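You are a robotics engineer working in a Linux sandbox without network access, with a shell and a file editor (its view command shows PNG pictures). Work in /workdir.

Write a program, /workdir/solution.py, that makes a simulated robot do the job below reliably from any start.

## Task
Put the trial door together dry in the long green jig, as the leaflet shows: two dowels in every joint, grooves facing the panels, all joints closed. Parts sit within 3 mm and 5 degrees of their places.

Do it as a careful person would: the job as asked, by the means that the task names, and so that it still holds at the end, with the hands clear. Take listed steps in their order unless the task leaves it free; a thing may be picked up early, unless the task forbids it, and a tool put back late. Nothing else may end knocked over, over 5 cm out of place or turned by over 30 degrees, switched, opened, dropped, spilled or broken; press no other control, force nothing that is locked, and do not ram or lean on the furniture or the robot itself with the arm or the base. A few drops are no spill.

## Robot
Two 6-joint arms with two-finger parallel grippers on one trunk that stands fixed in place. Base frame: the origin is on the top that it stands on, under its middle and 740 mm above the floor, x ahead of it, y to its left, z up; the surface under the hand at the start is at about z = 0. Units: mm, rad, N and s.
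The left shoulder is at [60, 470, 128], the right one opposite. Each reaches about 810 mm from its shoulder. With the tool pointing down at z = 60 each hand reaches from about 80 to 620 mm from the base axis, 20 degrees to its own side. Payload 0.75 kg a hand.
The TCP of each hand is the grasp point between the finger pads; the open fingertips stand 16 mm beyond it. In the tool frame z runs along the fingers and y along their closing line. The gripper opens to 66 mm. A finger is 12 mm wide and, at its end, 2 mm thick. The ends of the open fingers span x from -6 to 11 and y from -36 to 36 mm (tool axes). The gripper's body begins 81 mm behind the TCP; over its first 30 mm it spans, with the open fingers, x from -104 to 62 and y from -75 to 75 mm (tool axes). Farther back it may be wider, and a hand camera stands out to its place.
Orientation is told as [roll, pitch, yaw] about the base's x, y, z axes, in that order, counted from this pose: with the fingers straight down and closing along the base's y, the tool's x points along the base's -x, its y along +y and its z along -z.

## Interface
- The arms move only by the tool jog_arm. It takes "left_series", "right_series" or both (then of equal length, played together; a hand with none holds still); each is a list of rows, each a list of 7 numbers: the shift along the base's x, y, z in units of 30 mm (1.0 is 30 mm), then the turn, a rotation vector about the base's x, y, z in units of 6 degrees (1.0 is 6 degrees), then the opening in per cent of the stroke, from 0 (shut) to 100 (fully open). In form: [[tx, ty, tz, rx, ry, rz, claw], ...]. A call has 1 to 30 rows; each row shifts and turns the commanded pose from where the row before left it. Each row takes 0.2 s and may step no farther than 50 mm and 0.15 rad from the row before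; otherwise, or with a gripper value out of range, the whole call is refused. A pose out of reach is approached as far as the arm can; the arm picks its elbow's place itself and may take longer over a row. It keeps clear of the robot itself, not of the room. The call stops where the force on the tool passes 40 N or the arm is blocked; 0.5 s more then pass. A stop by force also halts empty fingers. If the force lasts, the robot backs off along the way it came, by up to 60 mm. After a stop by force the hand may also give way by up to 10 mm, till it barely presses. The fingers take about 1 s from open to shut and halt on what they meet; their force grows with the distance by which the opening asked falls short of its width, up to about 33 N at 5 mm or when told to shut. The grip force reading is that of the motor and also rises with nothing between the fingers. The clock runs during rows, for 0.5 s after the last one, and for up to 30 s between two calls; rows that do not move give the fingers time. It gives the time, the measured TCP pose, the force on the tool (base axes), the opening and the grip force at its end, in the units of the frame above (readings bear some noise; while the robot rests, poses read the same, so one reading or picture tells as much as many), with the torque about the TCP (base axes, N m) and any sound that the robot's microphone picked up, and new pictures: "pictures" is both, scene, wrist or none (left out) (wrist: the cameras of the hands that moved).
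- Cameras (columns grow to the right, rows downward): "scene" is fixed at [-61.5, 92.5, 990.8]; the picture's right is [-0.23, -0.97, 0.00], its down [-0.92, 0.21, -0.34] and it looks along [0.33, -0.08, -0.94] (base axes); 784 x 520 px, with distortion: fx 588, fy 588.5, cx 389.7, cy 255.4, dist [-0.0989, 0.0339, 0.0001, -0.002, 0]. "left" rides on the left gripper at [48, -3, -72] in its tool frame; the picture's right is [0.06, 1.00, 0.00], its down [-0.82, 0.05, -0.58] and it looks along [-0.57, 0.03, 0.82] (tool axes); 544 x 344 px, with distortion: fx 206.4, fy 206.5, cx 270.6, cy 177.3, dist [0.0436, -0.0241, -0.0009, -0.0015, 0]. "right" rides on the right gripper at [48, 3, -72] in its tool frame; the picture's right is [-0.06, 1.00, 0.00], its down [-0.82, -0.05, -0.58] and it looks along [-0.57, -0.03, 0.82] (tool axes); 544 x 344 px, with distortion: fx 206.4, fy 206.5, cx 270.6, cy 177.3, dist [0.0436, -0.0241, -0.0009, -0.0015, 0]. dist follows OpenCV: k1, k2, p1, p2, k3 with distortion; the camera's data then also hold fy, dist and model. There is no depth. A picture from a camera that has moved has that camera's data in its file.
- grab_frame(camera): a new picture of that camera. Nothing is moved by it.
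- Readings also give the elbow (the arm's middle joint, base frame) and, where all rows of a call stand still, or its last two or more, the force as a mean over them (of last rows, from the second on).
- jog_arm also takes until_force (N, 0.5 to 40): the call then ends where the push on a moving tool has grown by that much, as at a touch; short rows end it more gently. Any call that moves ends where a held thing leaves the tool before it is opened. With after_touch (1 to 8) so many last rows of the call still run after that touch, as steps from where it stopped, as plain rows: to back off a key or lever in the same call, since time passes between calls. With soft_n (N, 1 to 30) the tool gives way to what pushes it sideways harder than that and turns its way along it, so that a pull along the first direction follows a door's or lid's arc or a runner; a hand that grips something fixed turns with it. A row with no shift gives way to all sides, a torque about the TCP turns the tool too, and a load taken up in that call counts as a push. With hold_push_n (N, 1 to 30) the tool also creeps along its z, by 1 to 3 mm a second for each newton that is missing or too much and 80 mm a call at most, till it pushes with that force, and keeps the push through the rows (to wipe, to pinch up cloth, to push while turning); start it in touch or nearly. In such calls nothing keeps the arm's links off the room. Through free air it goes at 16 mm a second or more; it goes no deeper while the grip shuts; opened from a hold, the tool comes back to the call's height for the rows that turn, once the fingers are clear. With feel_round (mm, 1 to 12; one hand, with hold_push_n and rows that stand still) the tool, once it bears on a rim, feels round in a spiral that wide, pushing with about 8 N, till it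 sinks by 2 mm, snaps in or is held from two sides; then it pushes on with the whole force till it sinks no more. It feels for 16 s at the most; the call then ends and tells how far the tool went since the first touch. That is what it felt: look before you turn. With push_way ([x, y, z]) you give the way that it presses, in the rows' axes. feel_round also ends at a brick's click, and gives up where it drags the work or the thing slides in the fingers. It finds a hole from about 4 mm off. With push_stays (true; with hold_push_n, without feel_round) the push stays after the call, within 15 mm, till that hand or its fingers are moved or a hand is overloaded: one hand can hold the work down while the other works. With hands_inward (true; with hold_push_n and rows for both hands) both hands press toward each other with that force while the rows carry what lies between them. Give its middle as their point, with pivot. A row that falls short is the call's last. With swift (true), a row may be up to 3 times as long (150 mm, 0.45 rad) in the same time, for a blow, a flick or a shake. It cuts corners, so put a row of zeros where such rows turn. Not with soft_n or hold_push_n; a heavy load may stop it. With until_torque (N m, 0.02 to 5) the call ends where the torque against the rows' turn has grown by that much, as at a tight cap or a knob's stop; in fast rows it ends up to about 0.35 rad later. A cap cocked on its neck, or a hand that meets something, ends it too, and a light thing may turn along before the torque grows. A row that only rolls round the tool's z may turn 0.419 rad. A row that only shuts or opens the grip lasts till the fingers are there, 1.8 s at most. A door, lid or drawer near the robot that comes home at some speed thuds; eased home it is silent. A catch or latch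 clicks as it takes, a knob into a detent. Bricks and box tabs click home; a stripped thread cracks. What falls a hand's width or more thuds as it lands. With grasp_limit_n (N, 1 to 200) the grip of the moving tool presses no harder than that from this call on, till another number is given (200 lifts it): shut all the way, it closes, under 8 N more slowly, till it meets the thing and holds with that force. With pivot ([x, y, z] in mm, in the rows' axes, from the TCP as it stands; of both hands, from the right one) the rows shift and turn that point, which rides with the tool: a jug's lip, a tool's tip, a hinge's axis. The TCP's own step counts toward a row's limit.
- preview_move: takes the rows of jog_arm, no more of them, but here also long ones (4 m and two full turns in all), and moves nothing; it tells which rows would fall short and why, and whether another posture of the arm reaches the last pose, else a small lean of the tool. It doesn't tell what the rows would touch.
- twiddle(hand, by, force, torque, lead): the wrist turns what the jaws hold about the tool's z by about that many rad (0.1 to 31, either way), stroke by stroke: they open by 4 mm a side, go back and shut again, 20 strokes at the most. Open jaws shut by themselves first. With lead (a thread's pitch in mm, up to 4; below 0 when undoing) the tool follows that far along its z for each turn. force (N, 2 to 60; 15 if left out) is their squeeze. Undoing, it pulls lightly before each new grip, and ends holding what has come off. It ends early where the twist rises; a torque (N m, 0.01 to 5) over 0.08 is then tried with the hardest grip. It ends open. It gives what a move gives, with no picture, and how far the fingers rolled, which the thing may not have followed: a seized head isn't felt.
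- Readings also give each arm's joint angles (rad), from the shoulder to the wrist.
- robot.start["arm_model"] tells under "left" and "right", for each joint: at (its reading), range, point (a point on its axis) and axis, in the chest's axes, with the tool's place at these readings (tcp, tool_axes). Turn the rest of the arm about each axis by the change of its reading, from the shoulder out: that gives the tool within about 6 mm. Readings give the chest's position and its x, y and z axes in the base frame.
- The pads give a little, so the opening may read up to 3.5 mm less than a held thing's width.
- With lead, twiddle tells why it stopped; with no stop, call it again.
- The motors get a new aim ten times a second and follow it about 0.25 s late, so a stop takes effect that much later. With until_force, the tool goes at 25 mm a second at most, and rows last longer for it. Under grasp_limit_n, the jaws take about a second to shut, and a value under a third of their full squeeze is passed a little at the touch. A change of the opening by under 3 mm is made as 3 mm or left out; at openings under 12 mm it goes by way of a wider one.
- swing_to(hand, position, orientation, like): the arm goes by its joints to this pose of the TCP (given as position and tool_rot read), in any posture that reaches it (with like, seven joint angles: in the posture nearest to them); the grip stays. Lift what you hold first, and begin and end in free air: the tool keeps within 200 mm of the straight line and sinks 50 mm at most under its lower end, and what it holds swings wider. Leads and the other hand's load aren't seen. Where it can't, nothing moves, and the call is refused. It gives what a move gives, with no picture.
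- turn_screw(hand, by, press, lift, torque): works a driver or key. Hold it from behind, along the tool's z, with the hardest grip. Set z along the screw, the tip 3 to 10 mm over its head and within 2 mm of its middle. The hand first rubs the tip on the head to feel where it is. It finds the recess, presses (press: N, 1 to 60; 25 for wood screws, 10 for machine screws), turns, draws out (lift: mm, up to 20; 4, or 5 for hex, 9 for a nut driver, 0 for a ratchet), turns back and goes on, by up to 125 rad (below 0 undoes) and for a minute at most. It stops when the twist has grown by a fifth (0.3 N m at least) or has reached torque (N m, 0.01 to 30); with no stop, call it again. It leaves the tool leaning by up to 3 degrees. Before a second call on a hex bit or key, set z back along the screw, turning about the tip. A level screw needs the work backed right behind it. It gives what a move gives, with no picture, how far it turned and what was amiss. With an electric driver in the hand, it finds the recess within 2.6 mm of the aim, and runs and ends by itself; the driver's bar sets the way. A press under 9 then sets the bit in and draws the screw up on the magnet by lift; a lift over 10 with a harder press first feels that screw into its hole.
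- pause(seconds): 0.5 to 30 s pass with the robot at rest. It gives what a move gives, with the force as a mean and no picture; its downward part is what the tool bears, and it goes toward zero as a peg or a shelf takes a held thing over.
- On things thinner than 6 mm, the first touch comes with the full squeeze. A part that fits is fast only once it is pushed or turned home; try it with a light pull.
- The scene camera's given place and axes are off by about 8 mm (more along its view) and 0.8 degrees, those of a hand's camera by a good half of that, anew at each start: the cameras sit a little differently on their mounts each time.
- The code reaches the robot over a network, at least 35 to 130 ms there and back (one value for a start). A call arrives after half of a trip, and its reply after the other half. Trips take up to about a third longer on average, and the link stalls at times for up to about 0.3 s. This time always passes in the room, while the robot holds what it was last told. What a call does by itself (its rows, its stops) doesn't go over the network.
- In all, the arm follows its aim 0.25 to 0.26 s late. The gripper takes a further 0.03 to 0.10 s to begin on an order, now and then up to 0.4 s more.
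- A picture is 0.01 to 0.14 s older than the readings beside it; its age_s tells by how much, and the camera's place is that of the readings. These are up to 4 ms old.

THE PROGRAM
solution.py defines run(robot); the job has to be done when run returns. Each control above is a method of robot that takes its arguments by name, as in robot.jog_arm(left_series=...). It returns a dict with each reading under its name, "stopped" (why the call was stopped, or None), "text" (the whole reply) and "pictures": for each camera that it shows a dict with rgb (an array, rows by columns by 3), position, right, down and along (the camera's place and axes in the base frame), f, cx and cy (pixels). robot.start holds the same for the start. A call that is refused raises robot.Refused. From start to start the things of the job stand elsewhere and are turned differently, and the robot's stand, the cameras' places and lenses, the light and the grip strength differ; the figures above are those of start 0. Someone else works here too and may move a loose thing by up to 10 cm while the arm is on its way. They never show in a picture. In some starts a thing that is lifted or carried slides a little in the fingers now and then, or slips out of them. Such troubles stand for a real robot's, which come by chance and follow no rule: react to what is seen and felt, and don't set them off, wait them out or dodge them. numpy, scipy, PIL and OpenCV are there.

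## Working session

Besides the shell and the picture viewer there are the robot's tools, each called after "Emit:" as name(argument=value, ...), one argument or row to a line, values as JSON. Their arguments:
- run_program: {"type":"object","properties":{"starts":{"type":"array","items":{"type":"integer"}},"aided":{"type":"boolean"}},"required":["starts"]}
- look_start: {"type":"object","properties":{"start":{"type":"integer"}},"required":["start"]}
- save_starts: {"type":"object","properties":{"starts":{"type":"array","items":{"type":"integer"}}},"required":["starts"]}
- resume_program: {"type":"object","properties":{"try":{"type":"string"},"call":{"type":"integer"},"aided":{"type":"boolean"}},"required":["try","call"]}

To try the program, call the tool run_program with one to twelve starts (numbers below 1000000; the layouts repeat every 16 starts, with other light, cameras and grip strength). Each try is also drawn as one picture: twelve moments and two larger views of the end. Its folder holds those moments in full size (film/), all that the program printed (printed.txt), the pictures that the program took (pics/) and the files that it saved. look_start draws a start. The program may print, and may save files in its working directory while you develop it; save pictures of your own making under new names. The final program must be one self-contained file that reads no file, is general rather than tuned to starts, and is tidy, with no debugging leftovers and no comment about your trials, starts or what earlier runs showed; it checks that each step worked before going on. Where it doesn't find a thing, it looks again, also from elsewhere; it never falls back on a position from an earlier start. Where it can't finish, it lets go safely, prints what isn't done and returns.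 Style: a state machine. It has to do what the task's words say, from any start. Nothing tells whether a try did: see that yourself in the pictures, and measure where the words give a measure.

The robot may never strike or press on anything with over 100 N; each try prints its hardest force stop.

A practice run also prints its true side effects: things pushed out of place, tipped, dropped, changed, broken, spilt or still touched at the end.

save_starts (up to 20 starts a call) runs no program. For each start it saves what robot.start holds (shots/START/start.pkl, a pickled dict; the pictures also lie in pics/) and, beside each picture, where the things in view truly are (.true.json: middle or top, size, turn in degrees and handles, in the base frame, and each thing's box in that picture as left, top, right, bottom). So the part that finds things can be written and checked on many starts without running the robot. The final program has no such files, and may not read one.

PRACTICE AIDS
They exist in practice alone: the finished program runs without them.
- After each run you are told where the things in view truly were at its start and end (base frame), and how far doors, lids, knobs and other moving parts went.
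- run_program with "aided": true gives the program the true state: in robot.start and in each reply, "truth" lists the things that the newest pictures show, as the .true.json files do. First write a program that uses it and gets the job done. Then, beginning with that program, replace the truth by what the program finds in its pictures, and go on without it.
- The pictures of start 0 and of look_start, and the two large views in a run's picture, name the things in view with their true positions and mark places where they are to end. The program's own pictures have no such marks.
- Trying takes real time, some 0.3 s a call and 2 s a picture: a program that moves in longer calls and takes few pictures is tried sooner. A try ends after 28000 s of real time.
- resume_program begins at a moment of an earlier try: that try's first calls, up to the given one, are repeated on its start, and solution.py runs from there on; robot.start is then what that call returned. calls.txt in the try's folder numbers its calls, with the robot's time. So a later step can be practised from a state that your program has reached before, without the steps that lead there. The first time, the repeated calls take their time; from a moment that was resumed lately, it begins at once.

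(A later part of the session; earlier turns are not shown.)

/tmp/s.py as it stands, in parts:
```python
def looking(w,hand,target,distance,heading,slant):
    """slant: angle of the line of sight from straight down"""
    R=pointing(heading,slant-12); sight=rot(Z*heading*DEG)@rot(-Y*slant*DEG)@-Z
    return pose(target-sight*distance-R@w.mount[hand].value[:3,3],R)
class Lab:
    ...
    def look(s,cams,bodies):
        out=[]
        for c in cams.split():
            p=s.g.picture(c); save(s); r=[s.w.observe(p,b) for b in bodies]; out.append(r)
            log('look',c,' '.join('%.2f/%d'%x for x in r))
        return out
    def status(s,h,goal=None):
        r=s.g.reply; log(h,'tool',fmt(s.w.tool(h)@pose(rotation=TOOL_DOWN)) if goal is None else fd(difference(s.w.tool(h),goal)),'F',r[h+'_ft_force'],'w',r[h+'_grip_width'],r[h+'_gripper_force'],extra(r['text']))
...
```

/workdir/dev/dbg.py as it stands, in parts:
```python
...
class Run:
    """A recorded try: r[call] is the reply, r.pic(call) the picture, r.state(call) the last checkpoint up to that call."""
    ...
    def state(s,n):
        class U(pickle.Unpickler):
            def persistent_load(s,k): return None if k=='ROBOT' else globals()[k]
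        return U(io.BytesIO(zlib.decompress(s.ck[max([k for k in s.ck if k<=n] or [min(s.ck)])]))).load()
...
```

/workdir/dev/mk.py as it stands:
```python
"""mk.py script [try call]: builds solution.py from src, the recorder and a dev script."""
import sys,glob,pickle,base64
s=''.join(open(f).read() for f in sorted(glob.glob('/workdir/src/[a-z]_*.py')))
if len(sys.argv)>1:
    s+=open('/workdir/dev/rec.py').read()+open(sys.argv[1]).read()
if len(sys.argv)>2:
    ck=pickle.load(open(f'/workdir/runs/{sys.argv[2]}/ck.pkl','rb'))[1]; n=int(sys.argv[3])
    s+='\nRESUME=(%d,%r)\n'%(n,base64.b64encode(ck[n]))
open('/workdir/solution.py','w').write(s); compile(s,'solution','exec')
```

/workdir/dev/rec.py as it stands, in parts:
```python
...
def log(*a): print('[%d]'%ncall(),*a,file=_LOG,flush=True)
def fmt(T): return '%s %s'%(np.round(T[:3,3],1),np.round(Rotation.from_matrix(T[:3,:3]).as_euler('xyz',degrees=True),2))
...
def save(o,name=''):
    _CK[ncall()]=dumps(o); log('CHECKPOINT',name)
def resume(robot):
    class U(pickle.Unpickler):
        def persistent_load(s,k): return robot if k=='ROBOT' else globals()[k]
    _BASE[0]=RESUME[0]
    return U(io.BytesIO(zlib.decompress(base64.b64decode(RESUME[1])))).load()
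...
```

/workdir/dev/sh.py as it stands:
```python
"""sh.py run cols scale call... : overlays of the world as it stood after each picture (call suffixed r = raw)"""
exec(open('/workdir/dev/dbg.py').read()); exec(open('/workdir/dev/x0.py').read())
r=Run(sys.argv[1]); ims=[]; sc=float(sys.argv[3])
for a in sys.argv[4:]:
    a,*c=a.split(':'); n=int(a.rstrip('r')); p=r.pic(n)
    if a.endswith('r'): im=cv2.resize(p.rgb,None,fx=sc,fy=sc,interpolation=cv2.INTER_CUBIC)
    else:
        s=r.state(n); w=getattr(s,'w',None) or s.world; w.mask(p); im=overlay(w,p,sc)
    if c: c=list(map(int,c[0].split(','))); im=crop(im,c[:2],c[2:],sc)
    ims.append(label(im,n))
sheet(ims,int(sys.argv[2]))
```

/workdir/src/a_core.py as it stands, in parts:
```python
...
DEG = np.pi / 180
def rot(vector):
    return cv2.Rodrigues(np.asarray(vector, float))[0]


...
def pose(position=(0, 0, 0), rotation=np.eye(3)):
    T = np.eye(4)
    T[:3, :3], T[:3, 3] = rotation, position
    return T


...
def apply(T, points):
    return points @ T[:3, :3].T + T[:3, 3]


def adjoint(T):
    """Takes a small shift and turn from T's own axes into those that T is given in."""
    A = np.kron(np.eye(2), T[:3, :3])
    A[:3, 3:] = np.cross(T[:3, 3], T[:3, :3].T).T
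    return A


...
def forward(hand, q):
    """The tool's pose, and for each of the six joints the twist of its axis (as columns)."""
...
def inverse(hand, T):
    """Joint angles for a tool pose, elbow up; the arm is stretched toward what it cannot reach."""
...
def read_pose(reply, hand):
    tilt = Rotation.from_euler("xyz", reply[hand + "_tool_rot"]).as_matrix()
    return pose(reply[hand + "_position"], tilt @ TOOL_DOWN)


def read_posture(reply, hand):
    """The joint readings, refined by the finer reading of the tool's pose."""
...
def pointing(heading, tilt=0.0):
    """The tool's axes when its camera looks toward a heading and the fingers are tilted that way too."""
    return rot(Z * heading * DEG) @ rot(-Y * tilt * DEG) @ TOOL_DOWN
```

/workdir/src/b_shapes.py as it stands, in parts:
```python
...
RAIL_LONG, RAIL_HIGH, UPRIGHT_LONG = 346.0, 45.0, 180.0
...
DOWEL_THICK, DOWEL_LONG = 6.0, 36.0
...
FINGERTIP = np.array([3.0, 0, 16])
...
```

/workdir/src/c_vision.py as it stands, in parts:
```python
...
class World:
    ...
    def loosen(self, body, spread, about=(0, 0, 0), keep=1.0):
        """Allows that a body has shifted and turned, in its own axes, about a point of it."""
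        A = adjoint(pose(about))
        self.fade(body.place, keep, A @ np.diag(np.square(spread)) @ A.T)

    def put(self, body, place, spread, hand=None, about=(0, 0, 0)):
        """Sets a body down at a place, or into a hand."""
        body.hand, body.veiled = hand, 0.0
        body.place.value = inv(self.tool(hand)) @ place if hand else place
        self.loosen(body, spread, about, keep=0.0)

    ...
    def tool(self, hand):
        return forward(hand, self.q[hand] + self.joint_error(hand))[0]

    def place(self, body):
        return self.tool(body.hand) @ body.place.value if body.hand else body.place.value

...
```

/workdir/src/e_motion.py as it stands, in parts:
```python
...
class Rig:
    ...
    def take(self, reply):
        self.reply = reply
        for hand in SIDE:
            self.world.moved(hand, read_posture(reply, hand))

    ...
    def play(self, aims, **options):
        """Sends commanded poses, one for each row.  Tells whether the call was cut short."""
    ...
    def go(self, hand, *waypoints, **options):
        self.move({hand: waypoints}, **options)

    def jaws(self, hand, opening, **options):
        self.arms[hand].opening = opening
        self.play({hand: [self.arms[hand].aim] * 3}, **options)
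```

```bash
cd /workdir && dev/lg 012
```

```text
[72] look left 0.75/253 0.97/232 0.89/19
[73] look right 0.94/86 0.98/102 0.76/50
[73] held [ 2.2  0.2 42.1] [179.71   0.32  90.07] | in rail [-60.5  91.8  76.2] [-0.84  0.37 -0.08]
[75] look left 0.90/303 0.69/213 0.84/19
[76] look right 0.97/86 0.90/111 0.52/31
[76] held [ 2.3  0.3 42.1] [-179.77    0.35   90.07] | in rail [  0.1 143.8  58.5] [ 0.34  0.38 -0.22]
[76] CHECKPOINT above
[76] OFFSET 0 2.5
[77] left tool [ 0.03  2.3   2.34  0.07 -0.1  -0.15] F [1.3, -2.9, 3.1] w 4.5 32.9 []
[78] look left 0.87/307 0.65/210 0.89/18
[78] held [ 2.9  0.2 42.1] [-178.83    0.27   90.07] | in rail [  0.  145.   47.1] [ 1.26  0.4  -0.23]
[79] left tool [ 0.84  2.53 -1.34 -0.04  0.1   0.09] F [0.3, -1.3, 3.1] w 4.5 33.2 []
[80] left tool [ 1.25  1.69 -4.   -0.02 -0.28  0.12] F [2.0, -1.9, 9.2] w 4.5 32.9 []
[81] left tool [ 0.84  1.05 -5.49 -0.64 -0.53 -0.21] F [2.3, -3.4, 15.5] w 4.5 32.9 []
[82] look left 0.91/274 0.70/226 0.00/0
[83] look right 0.94/89 0.91/111 0.47/19
[83] held [ 2.9  0.2 42. ] [-178.85    0.29   90.07] | in rail [  0.7 142.5  39.3] [ 0.5   0.04 -0.27]
[84] left tool [-0.43  0.79  5.54 -0.35 -0.27 -0.24] F [-0.2, -0.8, -5.8] w 4.5 33.0 []
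[85] look left 0.92/278 0.47/223 0.74/19
[85] held [ 2.7  0.1 41.9] [-179.03    0.09   90.07] | in rail [ -0.2 142.5  50.7] [ 0.61  0.47 -0.27]
[85] OFFSET 2 0
[86] left tool [ 1.07  0.82 -1.26  0.17  0.33 -0.06] F [-1.6, 1.5, -0.3] w 4.5 33.3 []
[87] look left 0.88/292 0.43/219 0.75/12
[87] held [ 2.3  0.1 41.9] [-179.8     0.14   90.07] | in rail [  1.  142.6  43.6] [ 0.38  1.01 -0.1 ]
[88] left tool [ 1.5   0.58 -4.9   0.13  0.22 -0.07] F [0.9, -2.4, 2.3] w 4.5 33.4 []
[89] left tool [ 1.8   0.58 -5.36  0.07  0.09  0.05] F [1.5, -3.9, 11.6] w 4.5 33.2 []
[90] left tool [ 2.31 -0.19 -5.46 -0.21 -0.29 -0.03] F [-0.5, -2.1, 16.6] w 4.6 32.9 []
[91] look left 0.89/272 0.62/222 0.00/0
[92] look right 0.98/85 0.83/109 0.50/20
[92] held [ 2.8  0.1 41.8] [-179.1    -0.05   90.06] | in rail [  1.6 142.   39.3] [ 0.66  0.51 -0.11]
[93] left tool [ 0.77  0.54  7.13 -0.03 -0.03  0.1 ] F [-0.3, -1.7, -5.9] w 4.5 33.4 []
[94] look left 0.88/289 0.39/219 0.71/21
[94] held [ 3.4 -0.1 41.9] [-178.08   -0.38   90.06] | in rail [  1.  143.2  51.9] [1.87 1.04 0.15]
[94] OFFSET 0 1.3
[95] left tool [-0.75  2.08 -0.34  0.23  0.11 -0.2 ] F [0.9, 0.3, 2.7] w 4.5 32.8 []
[96] look left 0.89/305 0.46/222 0.65/20
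[96] held [ 4.5  0.2 42.1] [-176.33   -0.01   90.07] | in rail [ -0.6 145.6  44.4] [ 3.9   0.84 -0.23]
[97] left tool [ 0.78  2.   -3.17  0.16  0.11 -0.17] F [-5.6, 8.0, -1.9] w 4.5 32.9 []
[98] left tool [ 0.42  2.23 -5.71  0.08 -0.06 -0.14] F [1.6, -0.1, 9.0] w 4.5 33.0 []
[99] left tool [ 0.57  0.81 -7.15 -0.29 -0.3   0.01] F [2.5, -2.3, 13.7] w 4.6 33.0 []
[100] look left 0.92/263 0.68/231 0.00/0
[101] look right 0.95/87 0.90/106 0.56/18
[101] held [ 4.3  0.2 42.2] [-176.31   -0.16   90.06] | in rail [  0.5 142.9  37.6] [ 3.4   0.67 -0.08]
[102] left tool [-1.15  1.09  6.91 -0.24 -0.04  0.13] F [0.9, -0.5, -5.2] w 4.6 33.0 []
[103] look left 0.91/271 0.38/217 0.73/22
[103] held [ 4.2  0.1 42.2] [-176.28   -0.18   90.06] | in rail [ -1.  142.8  51.9] [3.42 0.93 0.16]
[103] OFFSET 1.1 0
[104] left tool [ 0.97  0.88  0.74  0.24 -0.19 -0.33] F [0.9, -1.0, 2.3] w 4.6 33.0 []
[105] look left 0.90/275 0.26/220 0.70/20
[105] held [ 3.4  0.2 42.1] [-177.55   -0.07   90.07] | in rail [  1.1 141.7  45.7] [ 2.59  0.66 -0.36]
[106] left tool [ 1.02  0.42 -3.53  0.05  0.07  0.04] F [0.9, -0.9, 2.0] w 4.6 32.6 []
[107] left tool [ 1.01  0.86 -7.14  0.17  0.16  0.03] F [-0.5, -0.1, 3.7] w 4.6 32.9 []
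[108] left tool [ 1.37  0.74 -7.35  0.05  0.11  0.05] F [0.2, -1.3, 12.7] w 4.6 33.0 []
[109] look left 0.90/277 0.57/217 0.00/0
[110] look right 0.95/83 0.91/109 0.62/16
[110] held [ 3.8  0.1 41.9] [-177.1    -0.23   90.06] | in rail [  0.9 142.8  37.9] [2.89 1.06 0.03]
[111] left tool [0.6  0.67 6.52 0.03 0.06 0.01] F [-1.1, -1.8, -6.1] w 4.6 33.5 []
[112] look left 0.88/279 0.31/213 0.72/18
[112] held [ 4.4  0.  42.1] [-176.1    -0.38   90.05] | in rail [  0.6 142.9  51.2] [3.84 1.17 0.04]
[112] real 46.433966636657715
```

```bash
cd /workdir && python3 dev/sh.py 012_start0 5 7 75:272,115,26,55 78r:272,115,26,55 82r:272,115,26,55 91r:272,115,26,55 109r:272,115,26,55 85r:272,115,26,55 96r:272,115,26,55 100r:272,115,26,55 105:272,115,26,55 112:272,115,26,55 && echo ok
```

```text
ok
```

View /workdir/pics/a.png

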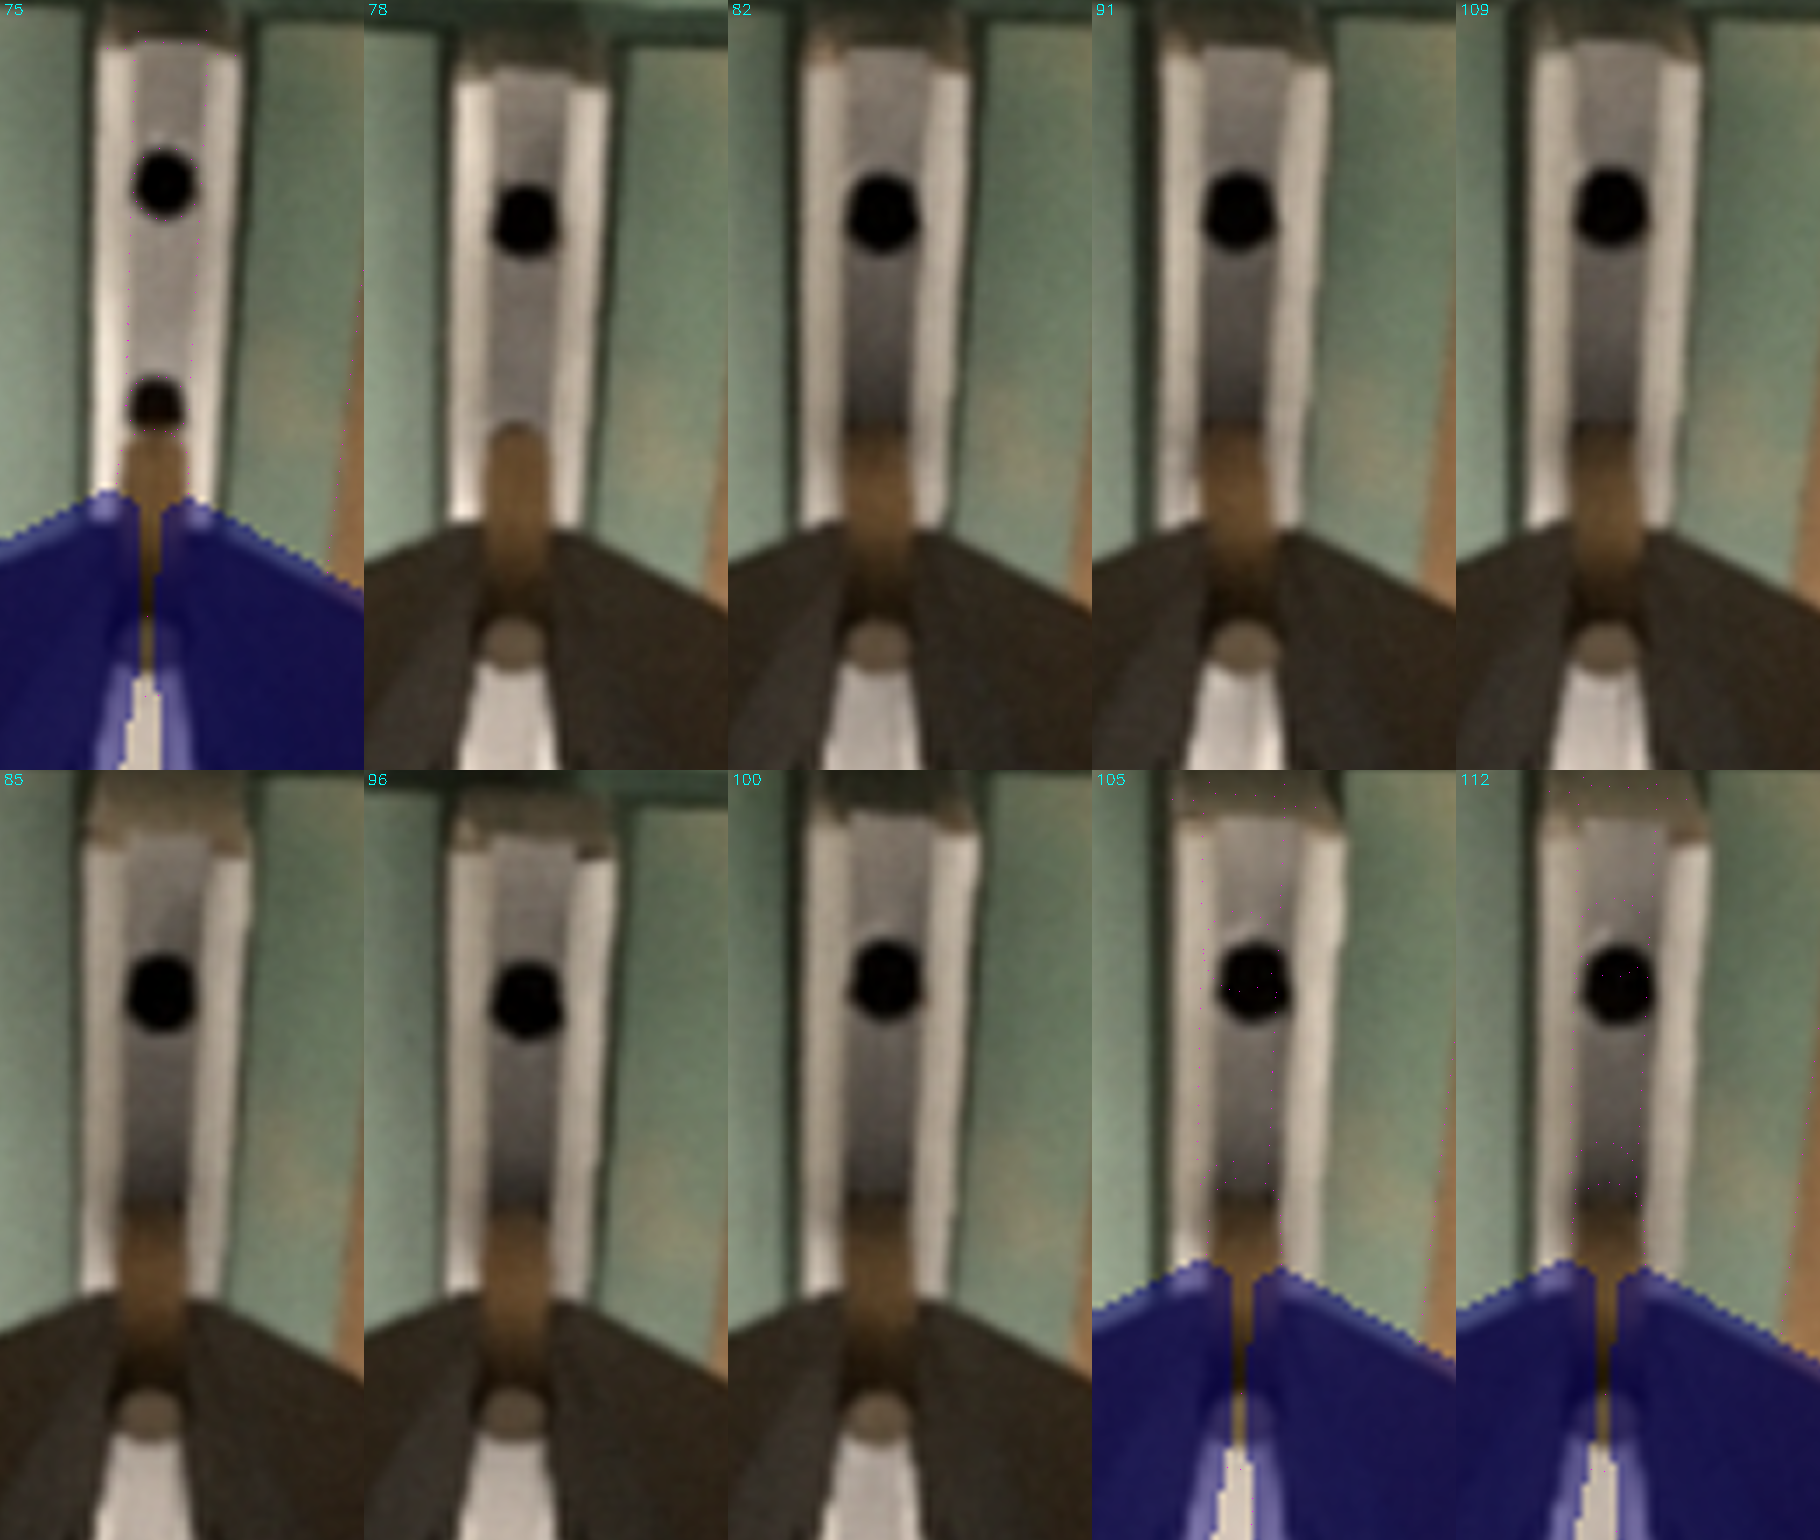

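```bash
cd /workdir && cat > dev/x1.py <<'E'
@recorded
def run(robot):
    s=resume(robot); g,w=s.g,s.w; g.take(robot.start)
    rail=s.lower; d=s.dowels[0]; J=w.place(s.jig)
    def at(x,y,z): return pose(apply(w.place(rail),np.array([x,142+y,RAIL_HIGH+z])),J[:3,:3]@pointing(-90))@pose(-d.place.value[:3,3])
    x,y=0,0
    g.go('left',at(x,y,8),at(x,y,2),step=2); s.status('left',at(0,0,0))
    for z in range(-2,-42,-3):
        try: g.go('left',at(x,y,z),step=1) if z>-6 else g.play({'left':[pose(-Z*k)@g.arms['left'].aim for k in (1,2,3,3)]})
        except Trouble: break
        s.status('left',at(0,0,0))
        if g.reply['stopped']: break
    s.look('left right',[])
    g.play({'left':[pose(Z*10)@g.arms['left'].aim]}); s.status('left',at(0,0,0))
    g.jaws('left',20); g.go('left',at(0,0,20)); s.look('left right',[s.jig,rail])
    g.go('left',looking(w,'left',apply(J,np.array([0,142,62])),125,0,60)); s.look('left',[s.jig,rail])
E
cat dev/x0.py dev/x1.py > /tmp/s.py; python3 dev/mk.py /tmp/s.py 012_start0 76
```

```text
(no output)
```

Emit:
resume_program(
  try="012_start0",
  call=76,
)

```text
start 0: the program ran to its end; ended at 127 s after 24 calls; force stops 0; side effects: none; picture: runs/013_start0/film.png
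truly, at the start (base frame, mm): 
truly, at the end (base frame, mm):
```

```bash
cd /workdir && dev/lg 013
```

```text
[77] left tool [-0.12 -0.3   2.09 -0.2  -0.06  0.3 ] F [1.0, -1.4, 2.8] w 4.5 33.0 []
[78] left tool [ 0.01 -0.11 -1.95  0.07 -0.32 -0.48] F [1.3, -1.2, 3.4] w 4.5 32.8 []
[79] left tool [ 0.89 -0.08 -2.45 -0.17 -0.27 -0.12] F [0.1, -0.5, 8.5] w 4.5 33.2 []
[80] left tool [ 0.76 -0.38 -4.33 -0.26 -0.28 -0.1 ] F [1.1, -1.3, 9.4] w 4.5 33.4 []
[81] left tool [ 1.11 -0.39 -7.53 -0.47 -0.41 -0.05] F [1.0, -1.9, 7.5] w 4.5 33.3 []
[82] left tool [ 0.95 -0.45 -9.78 -0.53 -0.42  0.09] F [1.2, -2.9, 10.0] w 4.5 33.2 []
[83] left tool [  1.23  -0.61 -10.57  -0.64  -0.54   0.05] F [-0.5, -0.4, 12.1] w 4.5 32.8 []
[84] left tool [  1.39  -1.6  -12.43  -0.91  -0.65   0.18] F [0.0, -2.7, 15.2] w 4.5 33.2 []
[85] left tool [  1.26  -1.82 -13.24  -1.02  -0.77   0.09] F [-2.1, -1.5, 16.9] w 4.5 33.3 []
[86] left tool [  1.29  -2.03 -14.96  -1.21  -0.83   0.17] F [-1.0, -1.8, 17.9] w 4.5 33.4 []
[87] left tool [  1.39  -2.13 -15.92  -1.4   -0.95   0.2 ] F [-1.8, -0.2, 21.8] w 4.5 32.8 []
[88] left tool [  1.35  -2.39 -17.06  -1.52  -1.08   0.23] F [-3.3, 1.3, 21.7] w 4.5 33.8 []
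[89] left tool [  1.26  -2.73 -18.39  -1.61  -1.09   0.31] F [-4.3, 1.2, 22.2] w 4.5 33.0 []
[90] left tool [  1.32  -3.   -21.34  -1.67  -1.2    0.28] F [-4.0, 0.7, 22.6] w 4.5 33.4 []
[91] left tool [  1.28  -3.59 -24.3   -1.67  -1.2    0.41] F [-4.2, 0.9, 22.4] w 4.5 33.1 []
[92] look left 
[93] look right 
[94] left tool [  0.6   -3.35 -24.45  -1.61  -1.01   0.37] F [-2.4, -0.3, 10.2] w 4.5 32.4 []
[97] look left 0.88/423 0.68/228
[98] look right 0.97/87 0.92/108
[100] look left 1.00/86 0.98/491
[100] real 31.133236408233643
```

```bash
cd /workdir && python3 dev/sh.py 013_start0 4 6 92r:272,125,35,55 93r:272,55,35,55 97r:272,115,35,55 100:272,85,45,55 && echo ok
```

```text
ok
```

View /workdir/pics/a.png

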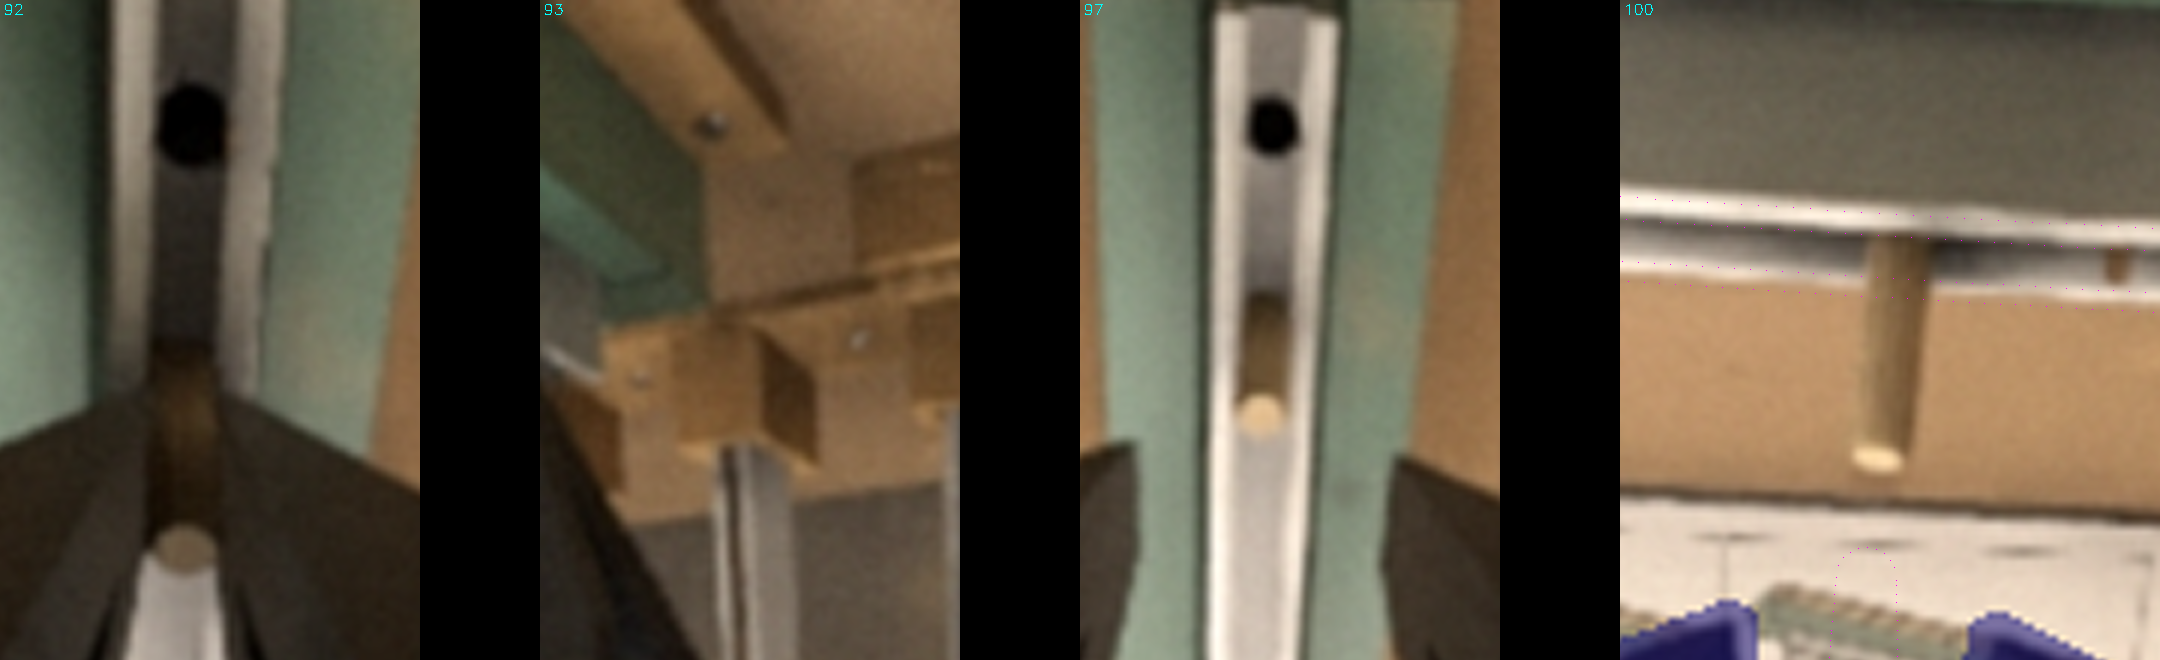

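```bash
cd /workdir && cat > /tmp/v.py <<'E'
exec(open('/workdir/dev/dbg.py').read()); exec(open('/workdir/dev/x0.py').read())
D=[]
for name,src,n0 in (('013_start0','012_start0',76),('010_start0','010_start0',25),('012_start0','010_start0',71),('008_start0','008_start0',25)):
    r=Run(name); aim=Run(src).state(n0).g.arms['left'].aim
    for n in range(n0+1,r.base+len(r.R)):
        c,k,d=r.R[n-r.base]
        if c!='jog_arm' or 'left_series' not in k: continue
        if d['stopped']: break
        for row in k['left_series']: aim=pose(aim[:3,3]+30*np.array(row[:3]),rot(np.array(row[3:6])*6*DEG)@aim[:3,:3])
        q=read_posture(d,'left'); T,ax=forward('left',q); J=adjoint(pose(-T[:3,3]))@ax
        tau=-J.T@np.r_[d['left_ft_force'],1000*np.array(d['left_ft_torque'])]
        D.append(np.r_[(inverse('left',aim)-q)/DEG,tau/1000])
        if name[:3]=='013': print(n,D[-1],q/DEG)
D=np.array(D)
for j in range(6):
    p=np.polyfit(D[:,j],D[:,6+j],1); print(j,p,np.std(np.polyval(p,D[:,j])-D[:,6+j]),np.ptp(D[:,j]))
print(r.R[-3][2].keys())
print(Run('013_start0')[90]['text'])
E
python3 /tmp/v.py
```

```text
77 [ 0.26 -0.12 -0.01 -0.05 -0.15  0.04 -0.03  1.07  1.14  0.08  0.18  0.01] [ 53.93  15.76  94.5   -3.61  68.41 -36.93]
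78 [ 0.11 -0.11 -0.02  0.13 -0.14  0.12  0.13  1.35  1.34  0.12  0.2   0.01] [ 54.07  16.04  94.91  -4.    67.77 -37.43]
79 [-0.01  0.09  0.19  0.14 -0.36  0.43 -0.11  3.36  2.29  0.07 -0.14  0.03] [ 53.89  16.07  94.96  -3.8   67.53 -37.32]
80 [-0.03  0.19  0.27  0.07 -0.45  0.45  0.03  3.77  2.9   0.13  0.09  0.02] [ 53.9   16.18  95.19  -3.74  67.11 -37.3 ]
81 [ 0.02  0.29  0.08  0.03 -0.12  0.48 -0.15  3.11  2.62  0.03  0.3   0.  ] [ 53.86  16.3   95.68  -3.72  66.27 -37.31]
82 [ 0.01  0.39  0.08 -0.02 -0.17  0.39 -0.37  4.15  3.55 -0.    0.43  0.03] [ 53.86  16.41  95.97  -3.69  65.81 -37.18]
83 [ 0.02  0.6   0.22 -0.   -0.35  0.45 -0.31  4.85  3.13  0.04 -0.22  0.06] [ 53.86  16.42  96.12  -3.71  65.49 -37.2 ]
84 [-0.02  0.71  0.29 -0.1  -0.25  0.35 -0.68  6.22  4.64 -0.13  0.19  0.  ] [ 53.89  16.54  96.33  -3.64  64.88 -37.07]
85 [-0.06  0.96  0.36 -0.09 -0.41  0.43 -1.1   6.87  4.45 -0.26 -0.2   0.02] [ 53.93  16.52  96.52  -3.66  64.54 -37.1 ]
86 [-0.04  1.14  0.34 -0.18 -0.39  0.43 -0.78  7.32  4.99 -0.17 -0.04 -0.01] [ 53.92  16.57  96.82  -3.59  64.02 -37.07]
87 [-0.03  1.42  0.34 -0.23 -0.44  0.47 -0.64  8.88  5.52 -0.13 -0.36 -0.  ] [ 53.9   16.53  97.08  -3.56  63.57 -37.07]
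88 [-0.06  1.65  0.38 -0.21 -0.53  0.42 -0.78  8.72  4.81 -0.2  -0.78  0.02] [ 53.94  16.55  97.3   -3.59  63.16 -36.99]
89 [-0.09  1.81  0.49 -0.27 -0.72  0.37 -1.14  8.87  4.74 -0.36 -0.9   0.01] [ 53.96  16.64  97.44  -3.55  62.85 -36.9 ]
90 [-0.12  1.86  0.41 -0.24 -0.58  0.38 -1.19  9.09  5.04 -0.4  -0.74  0.03] [ 54.    16.84  97.76  -3.6   62.21 -36.87]
91 [-0.18  1.8   0.51 -0.26 -0.62  0.24 -1.14  8.97  4.85 -0.39 -0.83 -0.04] [ 54.05  17.15  97.91  -3.6   61.76 -36.69]
94 [-0.18  0.96 -0.34 -0.32  0.9   0.21 -0.88  4.55  2.75 -0.35  0.13 -0.03] [ 54.05  17.15  97.93  -3.47  61.89 -36.79]
95 [ 0.03 -0.14 -0.32 -0.23  0.33  0.18 -0.08  0.66  0.07 -0.05 -0.12 -0.01] [ 53.85  18.25  97.91  -3.57  62.46 -36.76]
96 [ 0.25 -2.34 -0.64 -0.04  0.14  0.17  0.12 -1.99 -1.36  0.03  0.09 -0.02] [ 53.96  15.07  92.25  -3.81  71.63 -37.4 ]
99 [ 0.28 -0.04 -0.71 -0.22  0.35  0.    0.81  0.2  -1.1  -0.34 -0.72 -0.04] [ 75.92   7.54 118.18 -62.86  54.56 110.24]
0 [ 2.68 -0.29] 0.31851735601439585 1.5237669567747076
1 [2.8  2.77] 1.9068821241798783 4.6883691900775
2 [5.04 1.74] 1.5497386343281863 2.9896412916689226
3 [1.01 0.03] 0.17786744478275607 1.3240567509231447
4 [0.97 0.12] 0.828653458797888 1.7910515046634954
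5 [ 0.11 -0.02] 0.027649933884719615 1.6805433245980477
dict_keys(['stopped', 'text', 'taken', 'pictures'])
time_s: 116.2
left_position: [320.6, 130.1, 73.8]
left_tool_rot: [0.079, -0.01, -1.614]
left_ft_force: [-4.0, 0.7, 22.6]
left_ft_torque: [0.27, 0.36, -0.01]
left_grip_width: 4.5
left_gripper_force: 33.4
left_joint angles: [0.942, 0.295, 0.0, 1.705, -0.063, 1.086, -0.644]
left_elbow: [145.1, 352.9, 397.9]
right_position: [234.0, -13.1, 159.9]
right_tool_rot: [-0.028, -1.225, 1.265]
right_ft_force: [4.9, -7.2, 1.7]
right_ft_torque: [-0.5, -0.6, 0.67]
right_grip_width: 66.0
right_gripper_force: 0.1
right_joint angles: [1.189, 0.051, 0.0, 2.238, 3.023, 0.374, -3.058]
right_elbow: [88.1, -401.1, 425.1]
left joints allow a turn about the tool's z of: [2.269, -3.665]
chest position: [0.1, -0.1, 128.0]
chest axes: [[1.0, 0.0, 0.0002], [0.0, 1.0, 0.0001], [-0.0002, -0.0001, 1.0]]
```

```bash
cd /workdir && cat > dev/x1.py <<'E'
@recorded
def run(robot):
    s=resume(robot); g,w=s.g,s.w; g.take(robot.start)
    rail=s.lower; d=s.dowels[0]; J=w.place(s.jig)
    w.put(d,w.place(rail)@pose((0,142,RAIL_HIGH-16)),(.1,.1,2,.01,.01,1e-4))
    def side(ds):
        for d in ds: w.loosen(d,(.1,.1,2,.01,.01,1e-4))
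        G=looking(w,'left',apply(J,np.array([0,152,62])),125,0,60)
        g.go('left',pose(Z*20)@w.tool('left'),pose(Z*20)@G,G); s.look('left',[s.jig,rail]+ds); log('DOWELS',[fmt(inv(w.place(rail))@w.place(d)) for d in ds])
    def at(y,z): return pose(apply(w.place(rail),np.array([0,y,RAIL_HIGH+z])),J[:3,:3]@pointing(-90))@pose(-FINGERTIP)
    s.look('left',[d]); log(fmt(inv(w.place(rail))@w.place(d)))
    g.arms['left'].opening=0
    g.go('left',at(142,45),at(142,30)); s.look('left',[s.jig,rail]); g.go('left',at(142,22),step=2); s.status('left',at(142,0))
    for i in range(12):
        g.play({'left':[pose(np.array([-.05,.1,-1])*k)@g.arms['left'].aim for k in (1,2,3,3)]}); s.status('left',at(142,0))
        if g.reply['stopped']: break
    s.look('left',[])
    side([d]); save(s,'one in')
    d=s.dowels[1]; g.arms['left'].opening=20
    def grasp(up): return pose(apply(w.place(d),Z*(DOWEL_LONG-10))+Z*up,J[:3,:3]@pointing(-90))@pose(-FINGERTIP)
    g.go('left',grasp(70),grasp(25)); s.look('left',[s.rack]+s.dowels[1:3])
    g.go('left',grasp(0),step=6); s.status('left',grasp(0)); g.jaws('left',0)
    w.put(d,w.place(d),(.3,.3,.5,.02,.02,1e-3),'left',(0,0,DOWEL_LONG-6))
    def ins(x,y,z): return pose(apply(w.place(rail),np.array([x,162+y,RAIL_HIGH+z])),J[:3,:3]@pointing(-90))@pose(-d.place.value[:3,3])
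    g.go('left',pose(Z*25)@w.tool('left'),pose(Z*70)@w.tool('left'),ins(0,0,35),ins(0,0,14),step=10); s.look('left',[s.jig,rail,d]); log(fmt(d.place.value)); save(s,'second above')
    g.go('left',ins(2.5,0,8),ins(2.5,0,2),step=2); s.status('left',ins(0,0,0))
    for f in (5,10,15,20):
        g.play({'left':[g.arms['left'].aim]*10},hold_push_n=f); s.status('left',ins(0,0,0))
    s.look('left',[])
    g.arms['left'].aim=read_pose(g.reply,'left')
    g.jaws('left',20); s.status('left',ins(0,0,0)); g.go('left',ins(0,0,20)); s.status('left',ins(0,0,20))
    w.put(d,w.place(rail)@pose((0,162,RAIL_HIGH-17)),(.1,.1,2,.01,.01,1e-4))
    side(s.dowels[:2]); save(s,'two in')
E
cat dev/x0.py dev/x1.py > /tmp/s.py; python3 dev/mk.py /tmp/s.py 013_start0 100
```

```text
(no output)
```

Emit:
resume_program(
  try="013_start0",
  call=100,
)

```text
start 0: the program ran to its end; ended at 188 s after 33 calls; force stops 1, the hardest at 43 N; side effects: none; picture: runs/014_start0/film.png
truly, at the start (base frame, mm): 
truly, at the end (base frame, mm):
```

```bash
cd /workdir && dev/lg 014 1 400
```

```text
[101] look left 0.56/66
[101] [  0.  142.1  29.4] [0.25 0.17 0.  ]
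[103] look left 0.93/243 0.63/200
[104] left tool [-0.49 -0.57 22.77  0.18  0.06  0.09] F [1.5, -1.4, 4.4] w 0.0 22.7 []
[105] left tool [-0.01  0.12 19.74  0.18  0.02  0.14] F [0.5, -1.6, 6.5] w 0.0 22.8 []
[106] left tool [ 0.62 -0.11 19.68  0.06 -0.2   0.14] F [0.5, -0.9, 14.7] w 0.0 22.7 []
[107] left tool [ 0.68 -0.15 19.78 -0.31 -0.44  0.17] F [0.5, -1.8, 17.9] w 0.0 22.5 []
[108] left tool [ 0.68 -0.24 19.47 -0.45 -0.6   0.17] F [0.3, -0.7, 20.0] w 0.0 22.6 []
[109] left tool [ 0.75 -0.27 19.58 -0.88 -0.91  0.12] F [-0.5, -0.7, 21.2] w 0.0 22.8 []
[110] left tool [ 1.09 -0.36 19.59 -1.06 -1.01  0.23] F [-0.8, 1.3, 27.0] w 0.0 22.0 []
[111] left tool [ 1.18 -0.23 19.75 -1.4  -1.2   0.27] F [-1.0, 2.1, 30.9] w 0.0 22.7 []
[112] left tool [ 1.5  -0.2  19.71 -1.69 -1.53  0.29] F [-0.2, 1.1, 33.8] w 0.0 22.6 []
[113] left tool [ 2.11 -0.27 19.72 -1.9  -1.63  0.33] F [-2.7, 2.8, 38.2] w 0.0 22.6 []
[114] STOP stopped in row 3 (left hand): the force on the tool passed its limit at 43 N (the readings are from after the stop); the commanded pose is now the mea
[114] left tool [ 3.64 -0.52 20.18 -2.18 -1.95  0.46] F [1.5, -1.3, 1.2] w 0.0 0.0 ['stops so far: 1, the hardest at 43 N', 'stopped in row 3 (left hand): the force on the tool passed its limit at 43 N (the readings are from after the stop); the commanded pose is now the measured one']
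[115] look left 
[117] look left 0.97/36 0.90/452 0.51/68
[117] DOWELS ['[  0.1 141.4  30. ] [ 1.44  0.15 -0.03]']
[117] CHECKPOINT one in
[119] look left 0.93/248 0.67/30 0.82/33
[120] left tool [-0.86 -0.64  5.63 -0.4  -0.34 -0.16] F [0.9, -1.2, 3.6] w 20.0 0.1 ['stops so far: 1, the hardest at 43 N']
[123] look left 0.90/250 0.53/171 0.89/19
[123] [ 2.1  0.1 46.6] [178.25  -0.7   89.86]
[123] CHECKPOINT second above
[124] left tool [ 3.71  0.22  4.59 -0.53 -0.31  0.07] F [0.8, 0.0, 3.0] w 4.4 32.7 ['stops so far: 1, the hardest at 43 N']
[125] left tool [ 4.43 -0.53 -1.84 -0.53 -0.69  0.07] F [1.6, -2.1, 7.2] w 4.2 33.7 ['stops so far: 1, the hardest at 43 N']
[126] left tool [ 5.92 -1.43 -1.95 -0.92 -1.    0.11] F [1.3, -3.4, 13.0] w 4.6 32.8 ['stops so far: 1, the hardest at 43 N']
[127] left tool [ 6.53 -1.84 -2.14 -1.11 -1.22  0.12] F [1.9, -3.1, 17.8] w 4.6 33.1 ['stops so far: 1, the hardest at 43 N']
[128] left tool [ 6.43 -3.46 -4.54 -1.73 -1.44  0.14] F [-0.1, -2.2, 21.2] w 4.7 32.9 ['stops so far: 1, the hardest at 43 N']
[129] look left 
[130] left tool [  4.55  -0.14 -17.23  -0.39  -0.42   0.15] F [1.1, -2.6, 3.7] w 19.7 0.0 ['stops so far: 1, the hardest at 43 N']
[131] left tool [ -1.17   3.97 -14.98   1.55   0.98   0.27] F [0.6, 1.4, -4.4] w 19.7 0.1 ['stops so far: 1, the hardest at 43 N']
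[133] look left 1.00/170 0.89/441 0.63/38 0.25/51
[133] DOWELS ['[  0.  141.4  30. ] [ 1.95  0.2  -0.03]', '[  0.  162.   27.9] [-0.    0.12 -0.01]']
[133] CHECKPOINT two in
[133] real 51.05595898628235
```

```bash
cd /workdir && python3 dev/sh.py 014_start0 4 5 117:272,85,45,55 123:272,115,45,55 129r:272,115,45,55 133r:272,85,45,55 && echo ok
```

```text
ok
```

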